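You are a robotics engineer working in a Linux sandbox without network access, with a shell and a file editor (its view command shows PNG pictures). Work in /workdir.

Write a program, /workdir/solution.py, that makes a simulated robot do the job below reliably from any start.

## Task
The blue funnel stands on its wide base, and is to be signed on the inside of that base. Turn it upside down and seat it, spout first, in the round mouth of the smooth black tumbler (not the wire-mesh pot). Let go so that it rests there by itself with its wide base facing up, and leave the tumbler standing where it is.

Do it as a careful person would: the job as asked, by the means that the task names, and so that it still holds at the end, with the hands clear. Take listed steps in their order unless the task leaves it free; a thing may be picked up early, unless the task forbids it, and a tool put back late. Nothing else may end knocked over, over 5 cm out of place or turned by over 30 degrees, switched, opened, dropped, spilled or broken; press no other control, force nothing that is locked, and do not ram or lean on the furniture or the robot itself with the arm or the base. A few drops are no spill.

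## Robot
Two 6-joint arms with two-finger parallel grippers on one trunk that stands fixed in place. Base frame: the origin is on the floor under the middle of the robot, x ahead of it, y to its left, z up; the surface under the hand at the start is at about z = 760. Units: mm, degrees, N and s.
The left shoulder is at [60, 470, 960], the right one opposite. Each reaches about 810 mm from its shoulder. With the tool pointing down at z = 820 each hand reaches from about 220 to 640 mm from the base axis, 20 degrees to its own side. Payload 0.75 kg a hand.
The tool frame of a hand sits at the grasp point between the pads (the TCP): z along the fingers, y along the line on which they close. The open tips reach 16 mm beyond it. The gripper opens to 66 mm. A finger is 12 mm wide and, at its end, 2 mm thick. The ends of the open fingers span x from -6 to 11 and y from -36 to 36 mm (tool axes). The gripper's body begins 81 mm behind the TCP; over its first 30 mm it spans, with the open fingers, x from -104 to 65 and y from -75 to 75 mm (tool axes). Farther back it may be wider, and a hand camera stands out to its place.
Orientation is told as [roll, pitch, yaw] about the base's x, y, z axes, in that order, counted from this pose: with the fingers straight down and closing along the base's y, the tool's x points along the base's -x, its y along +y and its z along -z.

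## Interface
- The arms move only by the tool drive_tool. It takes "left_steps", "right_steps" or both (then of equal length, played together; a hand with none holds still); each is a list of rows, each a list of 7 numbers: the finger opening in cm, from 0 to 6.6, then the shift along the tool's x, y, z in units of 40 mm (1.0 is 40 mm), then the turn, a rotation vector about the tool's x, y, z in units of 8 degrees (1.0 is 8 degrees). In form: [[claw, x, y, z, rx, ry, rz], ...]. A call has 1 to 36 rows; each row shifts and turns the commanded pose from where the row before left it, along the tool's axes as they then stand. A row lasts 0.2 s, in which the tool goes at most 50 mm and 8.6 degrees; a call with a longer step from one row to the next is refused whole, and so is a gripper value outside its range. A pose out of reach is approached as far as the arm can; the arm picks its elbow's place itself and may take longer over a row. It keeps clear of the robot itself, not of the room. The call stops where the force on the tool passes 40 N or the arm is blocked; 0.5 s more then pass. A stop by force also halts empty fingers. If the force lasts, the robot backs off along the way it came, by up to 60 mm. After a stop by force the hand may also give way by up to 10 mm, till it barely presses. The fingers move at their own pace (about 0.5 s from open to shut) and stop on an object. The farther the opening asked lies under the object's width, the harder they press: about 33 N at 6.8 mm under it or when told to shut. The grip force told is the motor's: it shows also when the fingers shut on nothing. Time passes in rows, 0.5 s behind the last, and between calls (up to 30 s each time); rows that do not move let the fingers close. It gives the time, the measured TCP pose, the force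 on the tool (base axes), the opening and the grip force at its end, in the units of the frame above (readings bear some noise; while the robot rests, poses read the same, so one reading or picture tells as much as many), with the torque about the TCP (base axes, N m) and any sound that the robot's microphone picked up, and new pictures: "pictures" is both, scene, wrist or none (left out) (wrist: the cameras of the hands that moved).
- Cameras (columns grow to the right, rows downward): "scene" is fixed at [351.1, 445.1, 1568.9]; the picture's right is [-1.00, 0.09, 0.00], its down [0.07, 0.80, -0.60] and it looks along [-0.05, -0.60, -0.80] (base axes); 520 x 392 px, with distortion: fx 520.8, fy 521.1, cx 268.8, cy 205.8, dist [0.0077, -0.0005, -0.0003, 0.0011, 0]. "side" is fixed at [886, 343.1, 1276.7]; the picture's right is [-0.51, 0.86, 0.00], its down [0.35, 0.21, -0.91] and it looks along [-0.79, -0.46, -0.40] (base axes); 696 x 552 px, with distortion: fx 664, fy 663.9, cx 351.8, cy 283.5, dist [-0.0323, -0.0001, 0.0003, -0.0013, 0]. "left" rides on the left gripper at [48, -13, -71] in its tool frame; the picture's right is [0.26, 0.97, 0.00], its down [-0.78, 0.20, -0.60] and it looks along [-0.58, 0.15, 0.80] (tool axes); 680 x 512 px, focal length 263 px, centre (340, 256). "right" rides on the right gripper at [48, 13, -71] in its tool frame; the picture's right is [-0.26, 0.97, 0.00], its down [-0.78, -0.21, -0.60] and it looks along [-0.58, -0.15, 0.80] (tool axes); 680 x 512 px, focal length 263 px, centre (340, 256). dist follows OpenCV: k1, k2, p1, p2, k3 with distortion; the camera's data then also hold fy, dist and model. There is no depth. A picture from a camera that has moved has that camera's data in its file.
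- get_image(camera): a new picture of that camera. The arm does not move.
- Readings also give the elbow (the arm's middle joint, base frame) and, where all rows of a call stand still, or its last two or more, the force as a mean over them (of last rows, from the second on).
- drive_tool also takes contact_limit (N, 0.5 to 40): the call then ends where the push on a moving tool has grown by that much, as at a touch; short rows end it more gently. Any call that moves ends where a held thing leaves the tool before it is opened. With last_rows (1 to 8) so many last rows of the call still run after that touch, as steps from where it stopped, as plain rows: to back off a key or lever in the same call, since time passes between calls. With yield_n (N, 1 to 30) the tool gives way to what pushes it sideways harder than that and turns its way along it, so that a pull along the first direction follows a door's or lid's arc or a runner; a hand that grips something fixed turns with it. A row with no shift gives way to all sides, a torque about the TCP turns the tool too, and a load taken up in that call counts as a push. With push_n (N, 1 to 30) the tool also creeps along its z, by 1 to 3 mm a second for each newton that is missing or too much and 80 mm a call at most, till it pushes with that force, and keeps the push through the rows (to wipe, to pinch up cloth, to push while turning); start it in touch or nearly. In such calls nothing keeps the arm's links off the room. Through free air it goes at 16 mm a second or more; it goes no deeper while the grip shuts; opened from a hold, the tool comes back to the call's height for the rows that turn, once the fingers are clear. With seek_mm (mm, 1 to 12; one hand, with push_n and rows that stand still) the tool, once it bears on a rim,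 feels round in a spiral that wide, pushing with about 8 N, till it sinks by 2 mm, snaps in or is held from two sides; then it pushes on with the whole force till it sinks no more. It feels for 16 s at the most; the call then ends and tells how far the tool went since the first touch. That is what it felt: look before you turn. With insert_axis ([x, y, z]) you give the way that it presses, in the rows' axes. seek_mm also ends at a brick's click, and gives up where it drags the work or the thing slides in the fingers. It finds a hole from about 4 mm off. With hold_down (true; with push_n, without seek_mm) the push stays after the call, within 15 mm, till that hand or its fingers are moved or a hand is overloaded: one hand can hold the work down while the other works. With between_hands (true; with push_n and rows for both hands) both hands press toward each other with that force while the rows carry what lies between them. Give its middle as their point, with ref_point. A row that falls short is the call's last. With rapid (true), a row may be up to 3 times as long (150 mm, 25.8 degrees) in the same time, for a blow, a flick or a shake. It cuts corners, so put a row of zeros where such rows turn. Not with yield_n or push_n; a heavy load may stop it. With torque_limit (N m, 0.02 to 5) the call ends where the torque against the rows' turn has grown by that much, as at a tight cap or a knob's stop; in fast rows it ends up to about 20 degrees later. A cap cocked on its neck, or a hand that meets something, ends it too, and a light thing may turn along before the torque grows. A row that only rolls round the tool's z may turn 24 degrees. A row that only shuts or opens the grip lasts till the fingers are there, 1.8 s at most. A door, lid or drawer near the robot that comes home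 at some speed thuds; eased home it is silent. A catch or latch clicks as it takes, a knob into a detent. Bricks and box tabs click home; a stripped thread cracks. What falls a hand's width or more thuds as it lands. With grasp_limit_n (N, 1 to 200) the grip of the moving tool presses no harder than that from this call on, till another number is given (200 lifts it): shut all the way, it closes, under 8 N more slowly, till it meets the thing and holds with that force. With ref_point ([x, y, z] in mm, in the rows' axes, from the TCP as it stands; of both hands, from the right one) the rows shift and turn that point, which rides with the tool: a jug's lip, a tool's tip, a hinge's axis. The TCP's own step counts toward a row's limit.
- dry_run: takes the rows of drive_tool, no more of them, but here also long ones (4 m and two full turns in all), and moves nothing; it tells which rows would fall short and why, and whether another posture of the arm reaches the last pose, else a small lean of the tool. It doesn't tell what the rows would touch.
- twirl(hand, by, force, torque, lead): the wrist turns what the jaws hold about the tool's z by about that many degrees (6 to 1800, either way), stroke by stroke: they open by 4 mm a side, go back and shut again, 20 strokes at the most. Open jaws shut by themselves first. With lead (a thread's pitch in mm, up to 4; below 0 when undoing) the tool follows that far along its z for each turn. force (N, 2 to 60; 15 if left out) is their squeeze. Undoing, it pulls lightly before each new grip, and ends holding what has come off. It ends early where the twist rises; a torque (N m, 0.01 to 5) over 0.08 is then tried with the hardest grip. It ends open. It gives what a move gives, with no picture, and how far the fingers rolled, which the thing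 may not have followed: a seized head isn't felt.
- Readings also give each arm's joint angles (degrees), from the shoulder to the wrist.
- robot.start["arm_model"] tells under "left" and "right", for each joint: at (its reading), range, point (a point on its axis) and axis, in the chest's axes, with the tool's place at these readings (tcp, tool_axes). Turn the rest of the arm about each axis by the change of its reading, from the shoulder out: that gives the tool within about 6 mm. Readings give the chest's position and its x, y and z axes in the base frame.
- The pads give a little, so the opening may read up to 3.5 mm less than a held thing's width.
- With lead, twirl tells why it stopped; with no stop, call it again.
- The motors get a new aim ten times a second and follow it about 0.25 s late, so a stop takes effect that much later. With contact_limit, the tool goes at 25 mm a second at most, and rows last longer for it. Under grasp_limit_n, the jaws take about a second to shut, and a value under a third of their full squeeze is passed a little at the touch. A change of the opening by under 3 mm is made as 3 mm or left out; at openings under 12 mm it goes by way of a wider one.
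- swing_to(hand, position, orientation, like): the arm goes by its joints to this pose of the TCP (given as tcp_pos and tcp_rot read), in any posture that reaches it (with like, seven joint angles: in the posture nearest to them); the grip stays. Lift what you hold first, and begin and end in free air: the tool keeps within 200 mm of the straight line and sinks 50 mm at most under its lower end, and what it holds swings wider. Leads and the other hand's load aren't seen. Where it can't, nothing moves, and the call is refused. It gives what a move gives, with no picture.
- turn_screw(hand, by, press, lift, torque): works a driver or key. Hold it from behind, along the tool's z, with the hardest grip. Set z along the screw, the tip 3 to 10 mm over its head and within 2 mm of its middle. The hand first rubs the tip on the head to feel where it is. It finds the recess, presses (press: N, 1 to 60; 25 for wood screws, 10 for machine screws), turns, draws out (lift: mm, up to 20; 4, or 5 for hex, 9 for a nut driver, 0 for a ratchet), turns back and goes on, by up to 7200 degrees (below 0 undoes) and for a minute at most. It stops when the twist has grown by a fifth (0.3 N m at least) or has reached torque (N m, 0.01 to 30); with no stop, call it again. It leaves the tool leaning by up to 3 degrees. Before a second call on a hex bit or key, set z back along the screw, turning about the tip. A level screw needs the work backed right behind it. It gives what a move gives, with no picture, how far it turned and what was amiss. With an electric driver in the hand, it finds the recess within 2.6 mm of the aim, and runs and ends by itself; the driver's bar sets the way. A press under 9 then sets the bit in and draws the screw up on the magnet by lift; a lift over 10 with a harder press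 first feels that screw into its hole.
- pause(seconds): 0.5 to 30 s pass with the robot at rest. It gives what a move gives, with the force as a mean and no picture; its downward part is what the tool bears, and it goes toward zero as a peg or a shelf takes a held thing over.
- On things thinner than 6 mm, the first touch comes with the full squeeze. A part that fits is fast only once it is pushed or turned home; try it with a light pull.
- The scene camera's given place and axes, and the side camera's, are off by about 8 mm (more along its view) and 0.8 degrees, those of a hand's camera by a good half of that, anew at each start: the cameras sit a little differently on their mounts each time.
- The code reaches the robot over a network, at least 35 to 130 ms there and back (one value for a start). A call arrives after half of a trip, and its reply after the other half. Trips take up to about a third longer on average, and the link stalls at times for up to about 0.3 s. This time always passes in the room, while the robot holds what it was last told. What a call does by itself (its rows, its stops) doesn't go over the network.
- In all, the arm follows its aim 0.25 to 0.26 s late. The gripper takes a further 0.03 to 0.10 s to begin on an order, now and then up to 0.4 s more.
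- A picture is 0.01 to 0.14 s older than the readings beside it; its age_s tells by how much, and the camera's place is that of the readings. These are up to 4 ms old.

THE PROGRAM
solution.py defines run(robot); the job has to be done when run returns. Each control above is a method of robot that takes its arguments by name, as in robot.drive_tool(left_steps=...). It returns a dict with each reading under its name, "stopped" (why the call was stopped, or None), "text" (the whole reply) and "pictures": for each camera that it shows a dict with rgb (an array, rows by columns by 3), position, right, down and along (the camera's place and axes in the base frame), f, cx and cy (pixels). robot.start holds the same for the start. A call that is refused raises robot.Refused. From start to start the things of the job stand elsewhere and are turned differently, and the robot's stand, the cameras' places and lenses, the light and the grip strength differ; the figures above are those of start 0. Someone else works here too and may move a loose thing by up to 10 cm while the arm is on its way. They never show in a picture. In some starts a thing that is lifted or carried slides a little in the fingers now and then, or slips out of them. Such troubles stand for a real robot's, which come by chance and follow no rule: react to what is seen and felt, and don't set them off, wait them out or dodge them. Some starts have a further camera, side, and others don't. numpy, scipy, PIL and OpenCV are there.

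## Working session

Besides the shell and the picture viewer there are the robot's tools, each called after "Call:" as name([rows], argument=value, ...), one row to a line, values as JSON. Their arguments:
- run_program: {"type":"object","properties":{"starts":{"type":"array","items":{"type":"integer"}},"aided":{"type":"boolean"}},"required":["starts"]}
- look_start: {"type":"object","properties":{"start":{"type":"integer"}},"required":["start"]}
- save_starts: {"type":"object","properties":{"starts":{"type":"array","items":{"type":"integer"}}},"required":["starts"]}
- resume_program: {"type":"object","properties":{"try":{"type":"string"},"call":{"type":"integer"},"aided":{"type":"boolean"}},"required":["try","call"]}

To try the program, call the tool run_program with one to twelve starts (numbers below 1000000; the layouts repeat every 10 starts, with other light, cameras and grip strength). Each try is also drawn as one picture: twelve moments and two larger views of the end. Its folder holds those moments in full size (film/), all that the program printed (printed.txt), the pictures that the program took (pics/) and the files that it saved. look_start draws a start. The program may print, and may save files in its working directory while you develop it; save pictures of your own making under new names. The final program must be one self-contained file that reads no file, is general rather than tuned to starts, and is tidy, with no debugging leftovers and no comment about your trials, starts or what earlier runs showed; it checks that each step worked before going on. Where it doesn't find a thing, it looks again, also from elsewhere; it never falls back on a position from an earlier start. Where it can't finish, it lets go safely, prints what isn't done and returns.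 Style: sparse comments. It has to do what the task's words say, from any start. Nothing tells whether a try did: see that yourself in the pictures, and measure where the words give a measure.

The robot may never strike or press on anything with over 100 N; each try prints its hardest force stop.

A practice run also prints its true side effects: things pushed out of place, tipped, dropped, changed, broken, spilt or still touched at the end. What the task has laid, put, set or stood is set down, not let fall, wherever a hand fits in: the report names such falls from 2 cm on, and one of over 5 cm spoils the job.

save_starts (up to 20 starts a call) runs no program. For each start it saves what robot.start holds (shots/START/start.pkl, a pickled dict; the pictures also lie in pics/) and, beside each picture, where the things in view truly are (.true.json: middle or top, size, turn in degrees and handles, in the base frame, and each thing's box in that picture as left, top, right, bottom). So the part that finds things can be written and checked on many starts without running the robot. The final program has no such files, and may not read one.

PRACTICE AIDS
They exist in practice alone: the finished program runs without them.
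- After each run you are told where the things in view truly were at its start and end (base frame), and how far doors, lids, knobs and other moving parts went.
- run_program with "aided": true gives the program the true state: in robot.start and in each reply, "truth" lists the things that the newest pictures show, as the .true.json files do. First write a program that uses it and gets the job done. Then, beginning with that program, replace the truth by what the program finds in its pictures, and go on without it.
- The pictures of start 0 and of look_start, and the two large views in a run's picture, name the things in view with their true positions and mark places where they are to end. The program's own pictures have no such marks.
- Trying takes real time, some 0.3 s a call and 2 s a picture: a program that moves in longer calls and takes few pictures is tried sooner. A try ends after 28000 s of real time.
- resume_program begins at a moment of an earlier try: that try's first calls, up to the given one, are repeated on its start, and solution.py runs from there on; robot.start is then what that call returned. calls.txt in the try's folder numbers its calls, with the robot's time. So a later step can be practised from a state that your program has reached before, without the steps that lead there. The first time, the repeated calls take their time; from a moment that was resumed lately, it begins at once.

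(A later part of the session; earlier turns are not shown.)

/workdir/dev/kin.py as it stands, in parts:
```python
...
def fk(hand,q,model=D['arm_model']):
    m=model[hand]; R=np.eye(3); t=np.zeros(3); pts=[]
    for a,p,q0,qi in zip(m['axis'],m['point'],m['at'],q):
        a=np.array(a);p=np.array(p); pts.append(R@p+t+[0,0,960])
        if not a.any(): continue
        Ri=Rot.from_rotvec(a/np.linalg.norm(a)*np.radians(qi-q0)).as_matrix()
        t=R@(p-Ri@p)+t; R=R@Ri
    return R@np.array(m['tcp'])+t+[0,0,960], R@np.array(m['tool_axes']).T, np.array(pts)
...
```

```bash
cd /workdir/runs/002_start2; ls . pics | head -30 | tr '\n' ' '; cut -c1-220 printed.txt | head -48
```

```text
.: calls.txt film film.png log.pkl pics printed.txt solution.py  pics: 000_left.json 000_left.png 000_right.json 000_right.png 000_scene.json 000_scene.png 000_side.json 000_side.png 001_left.json 001_left.png 002_left.json 002_left.png 003_left.json 003_left.png 004_left.json 004_left.png 006_left.json 006_left.png 007_left.json 007_left.png [{'name': 'funnel', 'centre': [473.0, 220.0, 822.0], 'size': [135.0, 115.0, 125.0], 'yaw': 114.0, 'tilt': 0, 'foot_top_z': [760.0, 885.0]}, {'name': 'black tumbler', 'centre': [480.0, -50.0, 823.0], 'size': [74.0, 72.0, 
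gap6.6 left t 1.4 err [ 0.  -0.1  0.1] [0. 0. 0.] F [-4.6, 4.5, -6.1] gap 66.0 0.1 q [50.0, 8.0, 0.0, 67.8, 0.0, 104.9, 49.9] None
gap5 left t 3.0 err [ 0.1 -0.1  0.3] [0. 0. 0.] F [-3.8, 3.9, -5.1] gap 49.9 0.0 q [50.0, 8.0, 0.0, 67.8, 0.0, 104.9, 49.9] None
gap4 left t 4.7 err [ 0.1 -0.1  0.4] [0. 0. 0.] F [-4.6, 4.0, -5.7] gap 40.0 0.1 q [49.9, 8.0, 0.0, 67.7, 0.0, 104.9, 49.9] None
gap3 left t 6.3 err [ 0.1 -0.1  0.4] [0. 0. 0.] F [-0.7, -0.2, 0.2] gap 29.9 0.1 q [49.9, 8.0, 0.0, 67.7, 0.1, 104.9, 49.9] None
gap2 left t 7.7 err [ 0.2 -0.1  0.4] [-0.1  0.   0. ] F [-0.1, 0.3, 0.0] gap 20.0 0.1 q [49.9, 8.0, 0.0, 67.7, 0.1, 104.9, 49.9] None
gap1.2 left t 9.3 err [ 0.2 -0.1  0.5] [-0.1  0.   0. ] F [-4.5, 4.5, -6.3] gap 12.0 0.0 q [49.9, 8.0, 0.0, 67.7, 0.1, 104.9, 49.9] None
gap0 left t 11.0 err [0.8 0.  0.4] [-0.  -0.1  0. ] F [1.5, -0.7, 1.3] gap 0.0 17.4 q [49.9, 8.0, 0.0, 67.7, -0.1, 104.9, 49.9] None
above left t 13.4 err [-3.1 -0.5  3.2] [ 0.   0.6 -0.2] F [-16.5, 10.4, -4.7] gap 66.0 0.1 q [32.0, 27.3, 0.0, 61.9, 0.3, 91.3, 31.8] None
t: 13.4
left_tcp_pos: [474.0, 210.4, 1003.2]
left_tcp_rot: [0.0, 0.6, -0.2]
left_force: [-16.5, 10.4, -4.7]
left_ft_torque: [0.35, 0.31, 0.04]
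left_finger_gap: 66.0
left_grasp_force: 0.1
left_joint angles: [32.0, 27.3, 0.0, 61.9, 0.3, 91.3, 31.8]
left_elbow: [222.0, 369.0, 1198.9]
right_tcp_pos: [286.8, -41.3, 1071.7]
right_tcp_rot: [-0.8, 0.4, 0.1]
right_force: [-3.3, -7.4, -4.2]
right_ft_torque: [0.2, -0.09, 0.01]
right_finger_gap: 66.0
right_grasp_force: 0.0
right_joint angles: [62.1, 29.3, 0.0, 45.5, 0.1, 106.1, 61.9]
right_elbow: [153.2, -293.9, 1192.9]
left joints allow a turn about the tool's z of: [200.0, -140.0]
chest position: [-0.1, -0.2, 960.1]
chest axes: [[1.0, 0.0, 0.0], [0.0, 1.0, 0.0], [0.0, 0.0, 1.0]]
dict_keys(['stopped', 'text', 't', 'left_tcp_pos', 'left_tcp_rot', 'left_force', 'left_ft_torque', 'left_finger_gap', 'left_grasp_force', 'left_joint angles', 'left_elbow', 'right_tcp_pos', 'right_tcp_rot', 'right_force'
hold left t 14.8 err [-1.5 -0.8  3.6] [-0.1  0.4 -0.2] F [-16.2, 8.6, -4.2] gap 66.0 0.1 q [31.9, 27.5, 0.0, 61.6, 0.3, 91.2, 31.7] None
hold left t 16.3 err [-1.2 -0.9  3.7] [-0.1  0.4 -0.1] F [-13.9, 8.7, -3.4] gap 66.0 0.0 q [31.9, 27.5, 0.0, 61.5, 0.3, 91.2, 31.7] None
930 left t 17.5 err [ 1.4 -2.1  8. ] [-0.4 -0.1 -0.1] F [1.9, -2.2, 6.3] gap 66.0 0.1 q [31.9, 29.0, 0.0, 71.7, 0.3, 79.0, 31.6] None
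[2, 0, 0] left t 18.3 err [-0.2 -2.3  4.6] [-0.3  0.1 -0.2] F [-7.2, 3.7, 1.8] gap 66.0 0.0 q [31.8, 29.4, 0.0, 71.7, 0.3, 78.9, 31.5] None
[2, 0, 0] left t 19.2 err [-1.4 -1.2  2.2] [-0.2  0.3 -0.2] F [-15.1, 9.0, -2.0] gap 66.0 0.0 q [31.7, 29.8, 0.0, 71.5, 0.3, 78.9, 31.4] None
[2, 0, 0] left t 20.0 err [-1.3 -1.7  1.9] [-0.2  0.2 -0.2] F [-17.3, 9.6, -2.9] gap 66.0 0.1 q [31.6, 30.1, 0.0, 71.1, 0.3, 78.9, 31.3] None
[-2, 0, 0] left t 20.8 err [ 0.7 -1.6  1.8] [-0.2  0.2 -0.2] F [3.2, -2.3, 3.2] gap 66.0 0.1 q [31.6, 30.1, 0.0, 71.1, 0.4, 78.9, 31.3] None
[-2, 0, 0] left t 21.6 err [ 1.1 -0.3 -1. ] [ 0.   0.6 -0.2] F [9.3, -5.3, 3.3] gap 66.0 0.2 q [31.6, 30.1, 0.0, 71.7, 0.4, 78.8, 31.3] None
[-2, 0, 0] left t 22.5 err [ 0.8  0.3 -4.4] [ 0.2  0.9 -0.2] F [12.7, -6.1, 2.3] gap 66.0 0.0 q [31.6, 30.0, 0.0, 72.4, 0.4, 78.5, 31.3] None
[0, 2, 0] left t 23.3 err [ 0.1 -1.3 -5.4] [ 0.3  1.1 -0.2] F [12.3, -7.5, 1.6] gap 66.0 0.1 q [31.6, 30.0, 0.0, 72.6, 0.4, 78.5, 31.3] None
[0, 2, 0] left t 24.1 err [-0.9 -1.9 -7.7] [ 0.4  1.3 -0.2] F [14.7, -9.6, 2.2] gap 66.0 0.2 q [31.5, 30.0, 0.0, 73.1, 0.4, 78.3, 31.2] None
[0, 2, 0] left t 25.0 err [-0.9 -2.  -9.8] [ 0.5  1.4 -0.2] F [14.9, -11.1, 2.6] gap 66.0 0.1 q [31.4, 30.0, 0.0, 73.5, 0.4, 78.0, 31.0] None
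[0, -2, 0] left t 25.8 err [-0.9  0.1 -9.8] [ 0.5  1.4 -0.2] F [3.5, -2.2, -2.9] gap 66.0 0.1 q [31.3, 30.0, 0.0, 73.5, 0.4, 78.0, 31.0] None
[0, -2, 0] left t 26.7 err [-1.1  1.6 -9.5] [ 0.4  1.4 -0.2] F [-2.5, 1.7, -4.8] gap 66.0 0.2 q [31.4, 30.0, 0.0, 73.5, 0.4, 78.0, 31.1] None
[0, -2, 0] left t 27.5 err [ 0.3  1.1 -6.6] [ 0.2  0.9 -0.2] F [-8.6, 6.1, -5.8] gap 66.0 0.0 q [31.6, 30.0, 0.0, 72.9, 0.4, 78.0, 31.2] None
[0, 0, 2] left t 28.3 err [ 0.1  1.  -7.3] [ 0.2  1.  -0.2] F [-8.4, 5.7, -5.5] gap 66.0 0.1 q [31.6, 30.0, 0.0, 72.7, 0.4, 78.4, 31.3] None
[0, 0, 2] left t 29.2 err [-0.3  1.  -8.3] [ 0.3  1.2 -0.2] F [-7.2, 5.3, -5.6] gap 66.0 0.1 q [31.6, 30.0, 0.0, 72.5, 0.4, 78.7, 31.3] None
[0, 0, 2] left t 30.1 err [-0.6  1.2 -9.4] [ 0.4  1.3 -0.2] F [-5.8, 4.9, -6.6] gap 66.0 0.1 q [31.6, 30.0, 0.0, 72.3, 0.4, 79.0, 31.3] None
```

```bash
cd /workdir/dev; cat > mont.py <<'E'
import sys,pickle,numpy as np,cv2
from PIL import Image
def mont(ims,cols,w,out='/workdir/pics/v.png'):
    ims=[cv2.resize(i,(w,int(w*0.753)),interpolation=cv2.INTER_AREA) for i in ims]
    while len(ims)%cols: ims.append(ims[0]*0)
    Image.fromarray(np.vstack([np.hstack(ims[i:i+cols]) for i in range(0,len(ims),cols)])).save(out)
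if __name__=='__main__':
    L=pickle.load(open(sys.argv[1]+'/log.pkl','rb')); cols=int(sys.argv[2]);w=int(sys.argv[3]); ims=[]
    for a in sys.argv[4:]:
        i,c=a.split(':'); r=[x for t,x in L if t==i][-1] if not i.lstrip('-').isdigit() or len(i)>2 else L[int(i)][1]
        im=r['pictures'][c]['rgb'].copy(); cv2.putText(im,a,(5,20),0,.6,(255,255,255),1); ims.append(im)
    mont(ims,cols,w)
E
python3 mont.py ../runs/002_start2 3 560 gap6.6:left gap3:left gap0:left above:left 930:left 870:left
```

```text
(no output)
```

View /workdir/pics/v.png

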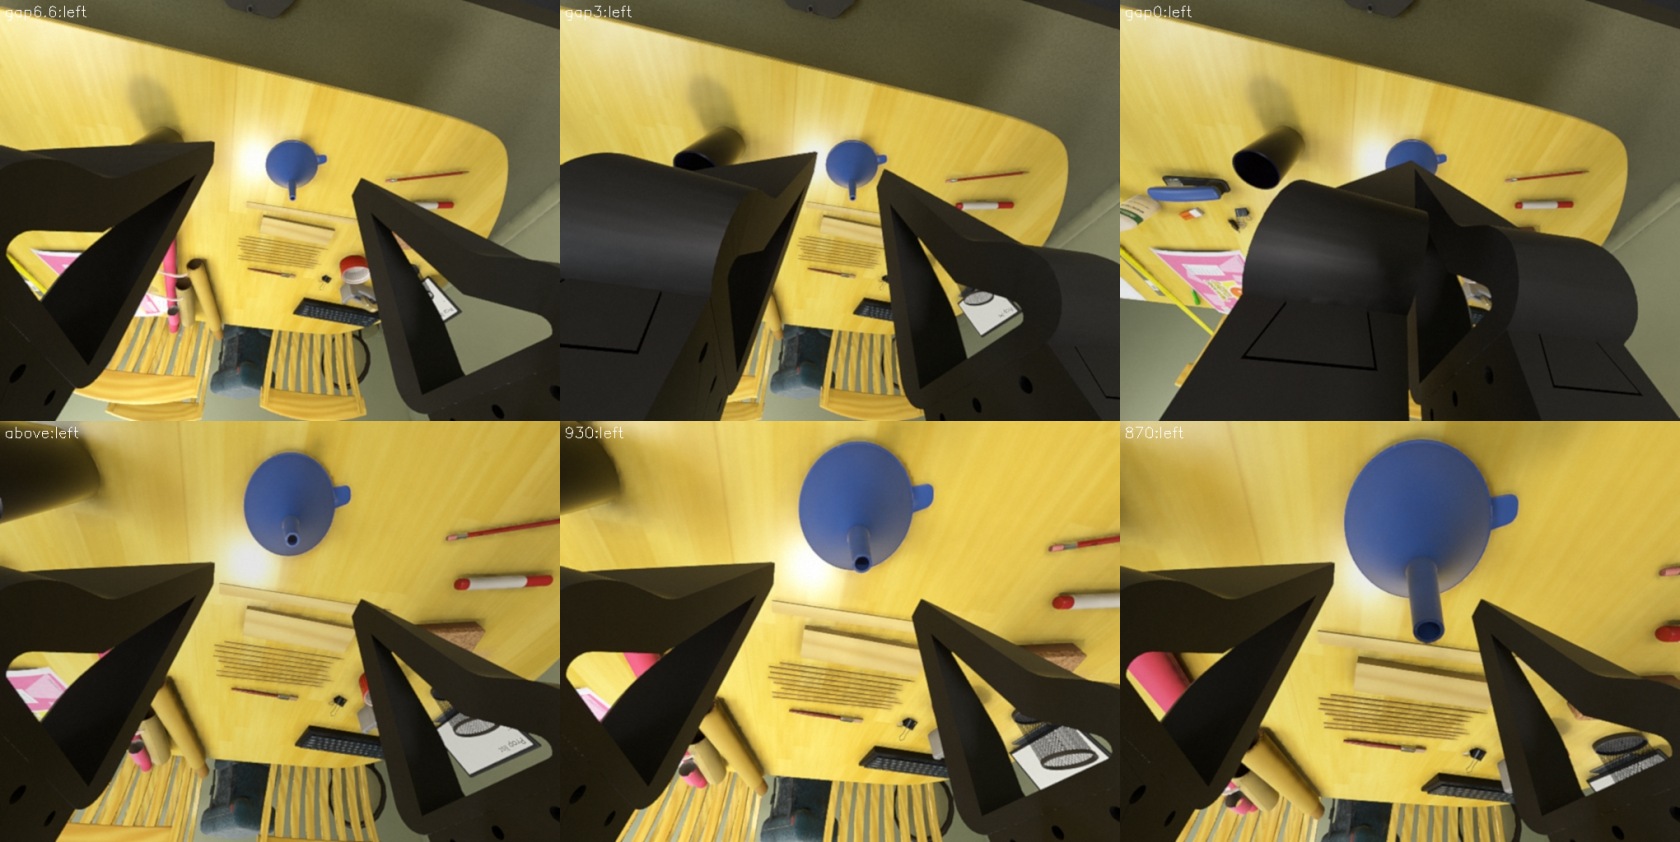

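```bash
cd /workdir/dev; cat > an1.py <<'E'
import pickle,re,numpy as np
from kin import *
np.set_printoptions(precision=2,suppress=True,linewidth=170)
L=pickle.load(open('../runs/002_start2/log.pkl','rb'))
R0=np.diag([-1.,1,-1])
lines=[l for l in open('../runs/002_start2/printed.txt') if ' err ' in l]
for (tag,r),l in zip(L,lines):
    m=re.search(r'err \[(.*?)\] \[(.*?)\]',l); e=np.r_[np.array(m[1].split(),float),np.radians(np.array(m[2].split(),float))]
    q=np.array(r['left_joint angles']); p,R,_=fk('left',q)
    J=[]
    for j in[0,1,3,4,5,6]:
        q2=q.copy();q2[j]+=.01;p2,R2,_=fk('left',q2);J.append(np.r_[p2-p,Rot.from_matrix(R2@R.T).as_rotvec()]/.01)
    print(tag.ljust(12),'lag',-np.linalg.solve(np.array(J).T,e),'model err',p-r['left_tcp_pos'])
E
python3 an1.py
```

```text
gap6.6       lag [-0.01 -0.02  0.05 -0.   -0.03 -0.01] model err [-0.03 -0.27 -0.01]
gap5         lag [ 0.   -0.05  0.12  0.   -0.08  0.  ] model err [-0.13 -0.27 -0.21]
gap4         lag [ 0.   -0.05  0.15  0.   -0.1   0.  ] model err [ 0.53 -0.    0.19]
gap3         lag [ 0.   -0.05  0.15 -0.   -0.1   0.  ] model err [ 0.27 -0.22  0.19]
gap2         lag [ 0.05 -0.01  0.09 -0.07 -0.01  0.03] model err [ 0.17 -0.22  0.19]
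gap1.2       lag [ 0.05 -0.01  0.12 -0.07 -0.03  0.03] model err [ 0.17 -0.22  0.09]
gap0         lag [ 0.05 -0.09  0.19  0.08 -0.04  0.07] model err [0.09 0.12 0.19]
above        lag [-0.11  0.13  0.39 -0.32 -1.03  0.08] model err [-0.03 -0.27  0.57]
hold         lag [-0.05 -0.05  0.77 -0.3  -1.01  0.14] model err [ 0.11 -0.05  0.03]
hold         lag [-0.04 -0.13  0.91 -0.3  -1.07  0.05] model err [ 0.1  -0.13  0.45]
930          lag [-0.    0.05  1.47 -0.29 -1.22  0.14] model err [-0.15 -0.37  0.13]
[2, 0, 0]    lag [-0.11  0.02  0.86 -0.31 -0.81  0.14] model err [0.07 0.47 0.09]
[2, 0, 0]    lag [-0.07  0.1   0.26 -0.33 -0.51  0.19] model err [ 0.33 -0.28  0.07]
[2, 0, 0]    lag [-0.14  0.08  0.24 -0.28 -0.38  0.12] model err [ 0.09  0.09 -0.18]
[-2, 0, 0]   lag [-0.   -0.28  0.82 -0.28 -0.61  0.25] model err [-0.08 -0.3  -0.07]
[-2, 0, 0]   lag [ 0.16 -0.65  0.9  -0.32 -0.76  0.42] model err [-0.5  -0.36 -0.34]
[-2, 0, 0]   lag [ 0.2  -0.95  0.73 -0.3  -0.66  0.46] model err [0.01 0.14 0.35]
[0, 2, 0]    lag [ 0.01 -1.21  0.97 -0.32 -0.86  0.27] model err [-0.08  0.23  0.34]
[0, 2, 0]    lag [-0.11 -1.37  0.79 -0.34 -0.73  0.16] model err [-0.02  0.41  0.11]
[0, 2, 0]    lag [-0.13 -1.59  0.74 -0.31 -0.6   0.14] model err [-0.28 -0.33  0.18]
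[0, -2, 0]   lag [ 0.07 -1.37  0.36 -0.3  -0.45  0.34] model err [0.17 0.29 0.18]
[0, -2, 0]   lag [ 0.25 -1.12 -0.   -0.38 -0.29  0.53] model err [-0.08  0.07 -0.12]
[0, -2, 0]   lag [ 0.25 -0.88  0.18 -0.3  -0.18  0.51] model err [ 0.02 -0.36 -0.  ]
[0, 0, 2]    lag [ 0.25 -0.95  0.16 -0.35 -0.17  0.52] model err [-0.18 -0.01 -0.27]
[0, 0, 2]    lag [ 0.23 -1.08  0.19 -0.37 -0.29  0.51] model err [ 0.12  0.05 -0.24]
[0, 0, 2]    lag [ 0.22 -1.16  0.09 -0.34 -0.26  0.49] model err [ 0.31 -0.09 -0.11]
[0, 0, -2]   lag [ 0.2  -1.08  0.38 -0.34 -0.63  0.46] model err [0.06 0.26 0.55]
[0, 0, -2]   lag [ 0.18 -0.92  0.55 -0.32 -0.73  0.45] model err [0.26 0.2  0.34]
[0, 0, -2]   lag [ 0.2  -0.83  0.81 -0.39 -0.8   0.48] model err [-0.1  -0.48  0.32]
870          lag [ 0.12  0.43  0.69 -0.4  -0.78  0.45] model err [ 0.26  0.21 -0.08]
```

```bash
cd /workdir/dev; cat > vis.py <<'E'
import copy

import cv2
import numpy as np
from scipy import ndimage
from scipy.spatial.transform import Rotation as Rot

UP = np.array([0.0, 0.0, 1.0])
TABLE = 760.0


def unit(v):
    v = np.asarray(v, float)
    return v / (np.linalg.norm(v, axis=-1, keepdims=True) + 1e-12)


def turn(rotvec):
    return Rot.from_rotvec(rotvec).as_matrix()


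def tool_pose(reply, hand):
    R = Rot.from_euler("xyz", reply[hand + "_tcp_rot"], degrees=True).as_matrix()
    return np.array(reply[hand + "_tcp_pos"], float), R @ np.diag([-1.0, 1.0, -1.0])


def project(c, P):
    d=(P-c['position'])@np.array([c['right'],c['down'],c['along']]).T
    return np.stack([c['f']*d[...,0]/d[...,2]+c['cx'],c['f']*d[...,1]/d[...,2]+c['cy']],-1)
E
cat > fing.py <<'E'
import pickle
from vis import *
from PIL import Image
L=dict(pickle.load(open('../runs/002_start2/log.pkl','rb')))
ims=[]
for tag in('930','gap2'):
    r=L[tag];c=r['pictures']['left'];p,R=tool_pose(r,'left');g=r['left_finger_gap']
    print((c['position']-p)@R, np.array([c['right'],c['down'],c['along']])@R)
    im=(255*(c['rgb']/255.)**0.55).astype(np.uint8)
    for s in(-1,1):
        for v in[(6,0,16),(-6,0,16),(0,0,0),(-6,0,-20),(-6,0,-40),(-6,0,-60),(11,0,0),(20,0,-30)]:
            u=project(c,p+R@np.array([v[0],s*(g/2+v[1]),v[2]]));cv2.circle(im,tuple(int(round(x)) for x in u),2,(255,0,0),-1)
    ims.append(im)
Image.fromarray(np.hstack(ims)).save('../pics/v.png')
E
python3 fing.py
```

```text
[ 47.55743594 -12.76801392 -69.39566347] [[ 2.56500916e-01  9.66582988e-01  8.04385341e-04]
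 [-7.75573431e-01  2.06392825e-01 -5.96502694e-01]
 [-5.76642969e-01  1.52415718e-01  8.02563159e-01]]
[ 47.28545336 -13.11536753 -69.46483308] [[ 2.56757274e-01  9.66427466e-01 -5.60820686e-04]
 [-7.75945989e-01  2.05868005e-01 -5.96308961e-01]
 [-5.76210896e-01  1.53499268e-01  8.02788040e-01]]
```

View /workdir/pics/v.png

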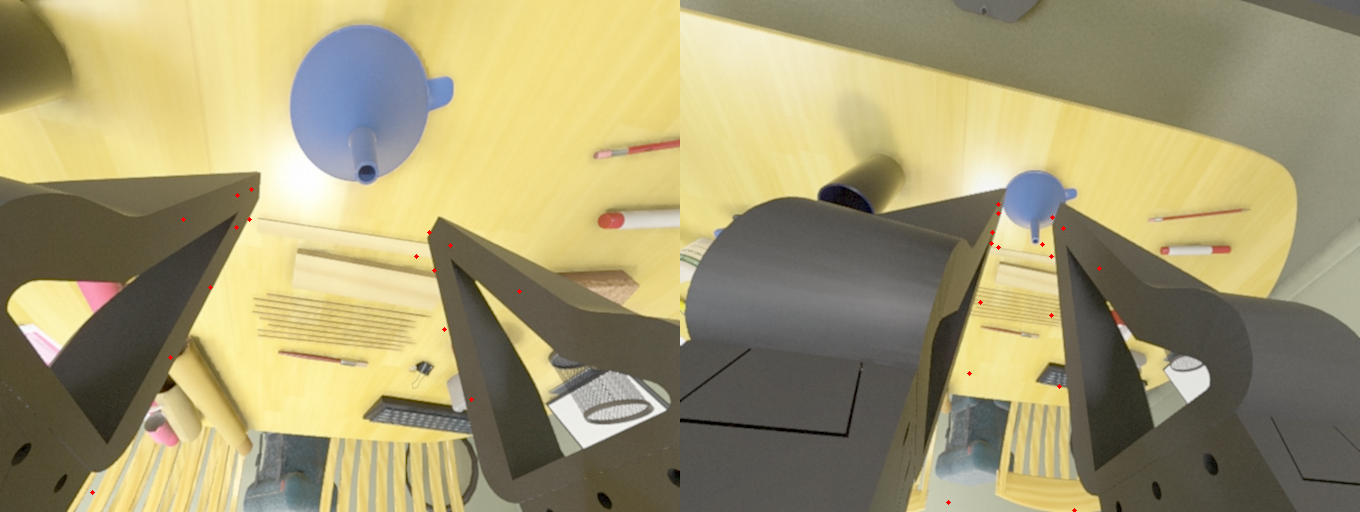

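```bash
cd /workdir/dev; cat > fing2.py <<'E'
import pickle
from vis import *
from scipy.optimize import least_squares
from PIL import Image
np.set_printoptions(precision=2,suppress=True,linewidth=170)
# subpixel boundary points of the dark fingers against bright table
def pts_of(c):
    v=cv2.GaussianBlur(c['rgb'].astype(np.float32).mean(2),(0,0),0.8)
    e=cv2.Canny(v.astype(np.uint8),60,160,L2gradient=True)
    y,x=np.nonzero(e); gx=cv2.Sobel(v,cv2.CV_32F,1,0)[y,x];gy=cv2.Sobel(v,cv2.CV_32F,0,1)[y,x]
    n=unit(np.stack([gx,gy],1));u=np.stack([x,y],1).astype(float)
    S=lambda t:ndimage.map_coordinates(v,(u+n*np.reshape(t,(-1,1))).T[::-1],order=1,mode='nearest')
    a,b=S(-3),S(3);ok=(a<60)&(b>110)&(S(-6)<60)
    mid=(a+b)/2;t=np.zeros(len(u))
    for _ in range(3): t=np.clip(t+(mid-S(t))/np.maximum(S(t+.5)-S(t-.5),5),-1.5,1.5)
    return (u+n*t[:,None])[ok],n[ok]
data=[]
for s in range(20):
    d=pickle.load(open(f'../shots/{s}/start.pkl','rb'))
    for h in('left','right'): data.append(((s,h),d,h))
for tag,r in pickle.load(open('../runs/002_start2/log.pkl','rb')):
    if tag in('gap5','gap4','930'): data.append(((2,'left'),r,'left'))
V=[]
for key,r,h in data:
    c=r['pictures'][h];p,R=tool_pose(r,h)
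    V.append(dict(key=key,pos=(c['position']-p)@R,ax=np.array([c['right'],c['down'],c['along']])@R,c=c,g=r[h+'_finger_gap'],pn=pts_of(c)))
print(np.array([v['pos'] for v in V[:40:2]]).mean(0),np.array([v['pos'] for v in V[:40:2]]).std(0),np.array([v['pos'] for v in V[1:40:2]]).mean(0))
def verts(m,s,g):
    # tip near/far, far edge base, near-outer base
    return np.array([[m[0],s*(g/2+m[7]),m[2]],[m[1],s*(g/2+m[7]),m[2]],[m[3],s*(g/2+m[7]),-30],[m[0],s*(g/2+m[6]),m[2]],[m[4],s*(g/2+m[5]),-15]])
def pj(v,x,P):
    d=(P-v['pos']-x[:3])@(v['ax']@turn(np.radians(x[3:])).T).T
    return d[:,:2]/d[:,2:]*v['c']['f']+[v['c']['cx']-.5,v['c']['cy']-.5]
EDGES=[(0,1),(1,2),(3,4)]
def assoc(v,m,x,tol):
    u,n=v['pn'];out=[]
    for s in(-1,1):
        q=pj(v,x,verts(m,s,v['g']));cen=q[[1,2,4]].mean(0)
        for k,(i,j) in enumerate(EDGES):
            e=q[j]-q[i];l=np.linalg.norm(e);e/=l;nn=np.array([e[1],-e[0]]);nn*=np.sign((q[i]-cen)@nn)
            t=(u-q[i])@e;ok=(t>2.5)&(t<l-2.5)&(abs((u-q[i])@nn)<tol)&(n@nn>0.95)
            w=np.nonzero(ok)[0][::1 if k==0 else 4]
            out.append((s,i,j,u[w]))
    return out
def res(v,m,x,A):
    Q={s:pj(v,x,verts(m,s,v['g'])) for s in(-1,1)};r=[]
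    for s,i,j,u in A:
        e=unit(Q[s][j]-Q[s][i]);r.append((u-Q[s][i])@[e[1],-e[0]])
    return np.concatenate(r)
keys=sorted({v['key'] for v in V});X={k:np.zeros(6) for k in keys}
m=np.array([7,-3,17,-8,26,14,2,0.])
sig=np.array([3,3,3,.4,.4,.4])
from scipy.sparse import lil_matrix
for tol in(25,15,8,4,2,1.5):
    As=[assoc(v,m,X[v['key']],tol) for v in V]
    def F(z):
        mm=z[:8];xs=z[8:].reshape(-1,6)
        return np.concatenate([res(v,mm,xs[keys.index(v['key'])],A)/max(.7,tol/4) for v,A in zip(V,As)]+[(xs/sig).ravel(),[(mm[7])/.3]])
    z=np.r_[m,np.concatenate([X[k] for k in keys])];n=len(F(z));S=lil_matrix((n,len(z)));S[:,:8]=1;o=0
    for v,A in zip(V,As):
        l=sum(len(a[3]) for a in A);i=keys.index(v['key']);S[o:o+l,8+6*i:14+6*i]=1;o+=l
    for i in range(6*len(keys)):S[o+i,8+i]=1
    r=least_squares(F,z,jac_sparsity=S,loss='soft_l1',max_nfev=12)
    m=r.x[:8];X=dict(zip(keys,r.x[8:].reshape(-1,6)));print(tol,m,np.median(abs(r.fun[:o]))*max(.7,tol/4),o)
xs=np.array(list(X.values()));print(xs.mean(0),xs.std(0));print(xs[:12])
ims=[]
for v in V[:4]+V[-3:-1]:
    im=v['c']['rgb'].copy()
    for s in(-1,1):
        q=pj(v,X[v['key']],verts(m,s,v['g']))
        for i,j in EDGES: cv2.line(im,tuple((q[i]*16).astype(int)),tuple((q[j]*16).astype(int)),(255,0,0),1,cv2.LINE_AA,4)
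    ims.append(im[130:430,60:620])
Image.fromarray(np.vstack([np.hstack(ims[:3]),np.hstack(ims[3:])])).save('../pics/v.png')
E
time python3 fing2.py
```

```text
[ 48.2  -12.85 -69.4 ] [0.38 0.39 0.28] [ 48.34  12.4  -70.31]
25 [  8.48  -2.71  19.1  -10.72  16.05  13.29  -1.07   0.51] 0.6562938723758823 3756
15 [  8.36  -3.63  20.99 -12.08  16.78   8.99  -3.15   1.11] 0.2497244388242769 6700
8 [  7.57  -4.2   22.03 -12.79  16.59   9.43  -1.96   1.4 ] 0.14965498290193704 6466
4 [  6.77  -4.26  21.92 -12.82  16.28  10.15   0.41   1.35] 0.10269184177309366 6561
2 [  7.03  -3.59  20.59 -11.92  16.35   9.68   0.72   0.84] 0.09679114673931102 6622
1.5 [  7.44  -3.09  19.72 -11.3   16.52   9.08   0.32   0.5 ] 0.09694507331697388 6532
[-0.32  0.07  0.64  0.06 -0.04 -0.01] [4.45 3.68 5.13 1.72 0.62 0.58]
[[-3.68  5.4   8.84  1.54 -0.39  0.06]
 [-2.39 -4.63  0.72 -0.93 -0.28 -0.32]
 [ 0.64  2.12  0.16  1.93  0.22  0.24]
 [ 0.69 -4.94 -3.3  -1.5   0.02 -0.2 ]
 [-2.97  2.09 -1.36  2.1  -0.16  1.01]
 [ 1.78 -3.74  4.55 -1.72  0.   -0.31]
 [ 2.3   2.67 -2.24  1.98  0.11  0.81]
 [-6.58 -4.88  7.35 -1.09 -0.49 -0.69]
 [ 7.29  1.69 -0.04  2.21  1.41  0.18]
 [-7.   -7.91  6.57 -0.92 -0.92 -0.04]
 [-2.02  4.26  7.82  1.52 -0.23  0.08]
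 [ 2.5  -1.52  1.43 -2.1   0.57 -0.63]]
real	0m13.334s
user	0m13.050s
sys	0m0.429s
```

View /workdir/pics/v.png

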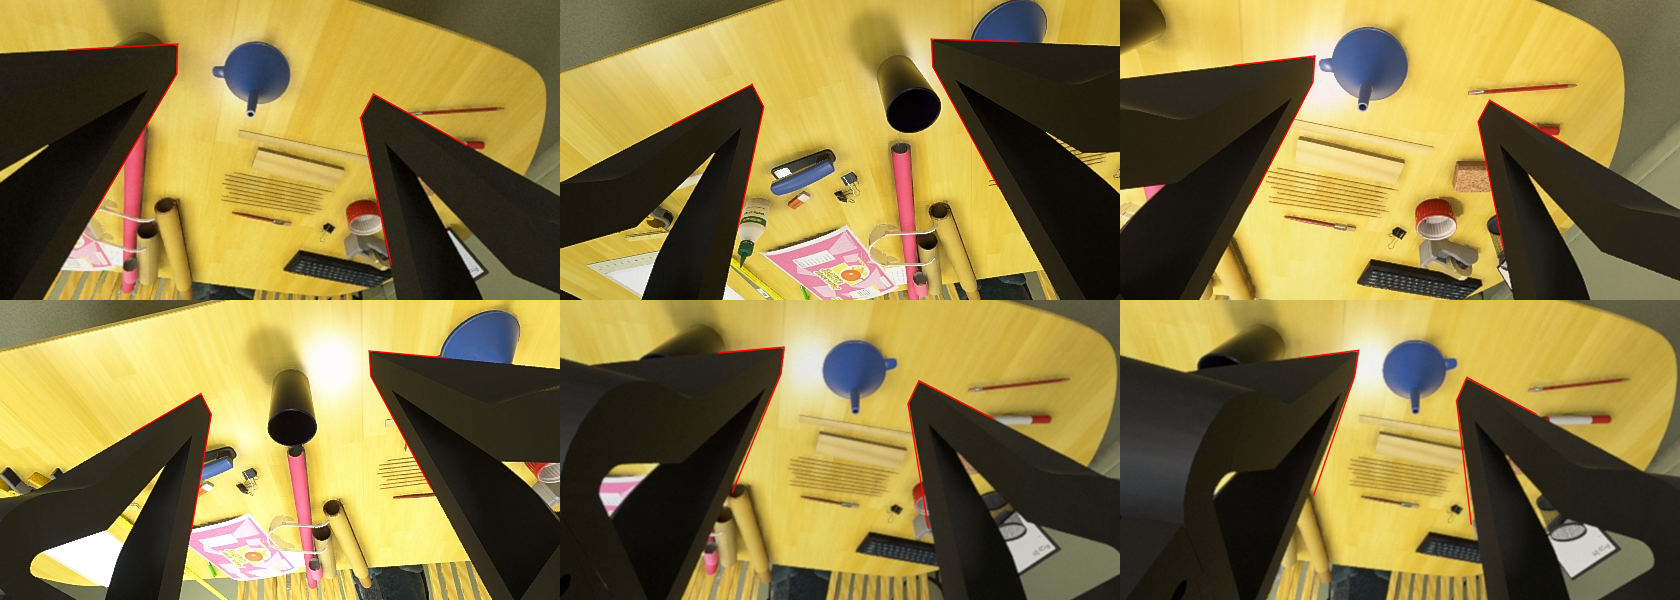

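```bash
cd /workdir/dev; python3 - <<'E'
s=open('fing2.py').read()
s=s.replace("[m[3],s*(g/2+m[7]),-30]","[m[3],s*(g/2+m[8]),-30]").replace("m=np.array([7,-3,17,-8,26,14,2,0.])","m=np.array([7,-3,18,-11,17,10,1,0.,2])")
s=s.replace("z[:8]","z[:9]").replace("z[8:]","z[9:]").replace("S[:,:8]","S[:,:9]").replace("8+6*i:14+6*i","9+6*i:15+6*i").replace("S[o+i,8+i]","S[o+i,9+i]").replace("r.x[:8]","r.x[:9]").replace("r.x[8:]","r.x[9:]")
s=s.replace("r=least_squares(F,z,jac_sparsity=S,loss='soft_l1',max_nfev=12)","""from scipy.optimize._numdiff import approx_derivative
    class r: pass
    for it in range(5):
        f=F(z);J=approx_derivative(F,z,method='2-point',abs_step=1e-4,sparsity=S.tocsr()).toarray();w=np.ones(len(f));w[:o]=1/(1+f[:o]**2)
        z=z-np.linalg.solve(J.T@(J*w[:,None])+1e-4*np.eye(len(z)),J.T@(w*f))
    r.x=z;r.fun=F(z)""").replace("(25,15,8,4,2,1.5)","(25,15,8,8,4,4,2,1.5)").replace("'gap5','gap4','930'","'gap5','gap4','gap3','930'")
open('fing2.py','w').write(s)
E
time python3 fing2.py
```

```text
[ 48.2  -12.85 -69.4 ] [0.38 0.39 0.28] [ 48.34  12.4  -70.31]
25 [  7.52  -2.07  17.41 -18.87  14.38  15.32   1.94  -0.17   4.35] 0.2210374997319996 5432
15 [  7.56  -2.07  17.76 -18.95  14.38  15.93   2.19  -0.07   4.5 ] 0.12811249694909066 6803
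8 [  7.6   -2.19  18.06 -18.83  14.53  15.74   2.02   0.08   4.53] 0.09155330409078878 6892
8 [  7.84  -2.03  17.74 -18.49  14.65  15.57   1.83   0.08   4.47] 0.09246573460883381 6976
4 [  7.85  -2.05  17.69 -18.39  14.71  15.41   1.86   0.18   4.5 ] 0.07503279986221276 7058
4 [  7.86  -2.04  17.66 -18.38  14.7   15.44   1.86   0.18   4.5 ] 0.07528155307320579 7047
2 [  7.84  -2.03  17.63 -18.38  14.7   15.42   1.95   0.2    4.53] 0.07063206977806823 7048
1.5 [  7.88  -2.02  17.6  -18.41  14.77  15.23   1.86   0.2    4.55] 0.0722581199401587 7122
[-0.    0.09  0.    0.06 -0.   -0.01] [5.13 2.87 4.94 0.23 0.27 0.31]
[[-3.73  3.47  7.59  0.44  0.01 -0.26]
 [-2.49 -1.92 -0.36  0.49  0.03  0.09]
 [ 1.1  -1.45 -0.3   0.12  0.12 -0.45]
 [ 1.39 -1.99 -4.06 -0.07 -0.15  0.34]
 [-3.18 -1.02 -2.27  0.38  0.29  0.59]
 [ 2.18 -0.43  4.01  0.   -0.01  0.34]
 [ 3.05 -0.86 -2.62  0.24 -0.13  0.16]
 [-7.13 -2.34  6.06  0.31  0.2  -0.22]
 [ 9.06 -2.22  0.46  0.33  0.46 -0.66]
 [-7.9  -6.3   6.07  0.28 -0.18  0.24]
 [-1.81  1.75  6.87  0.17 -0.05 -0.44]
 [ 3.28  2.72  1.52  0.01  0.21  0.24]]
real	0m9.704s
user	0m14.136s
sys	0m0.399s
```

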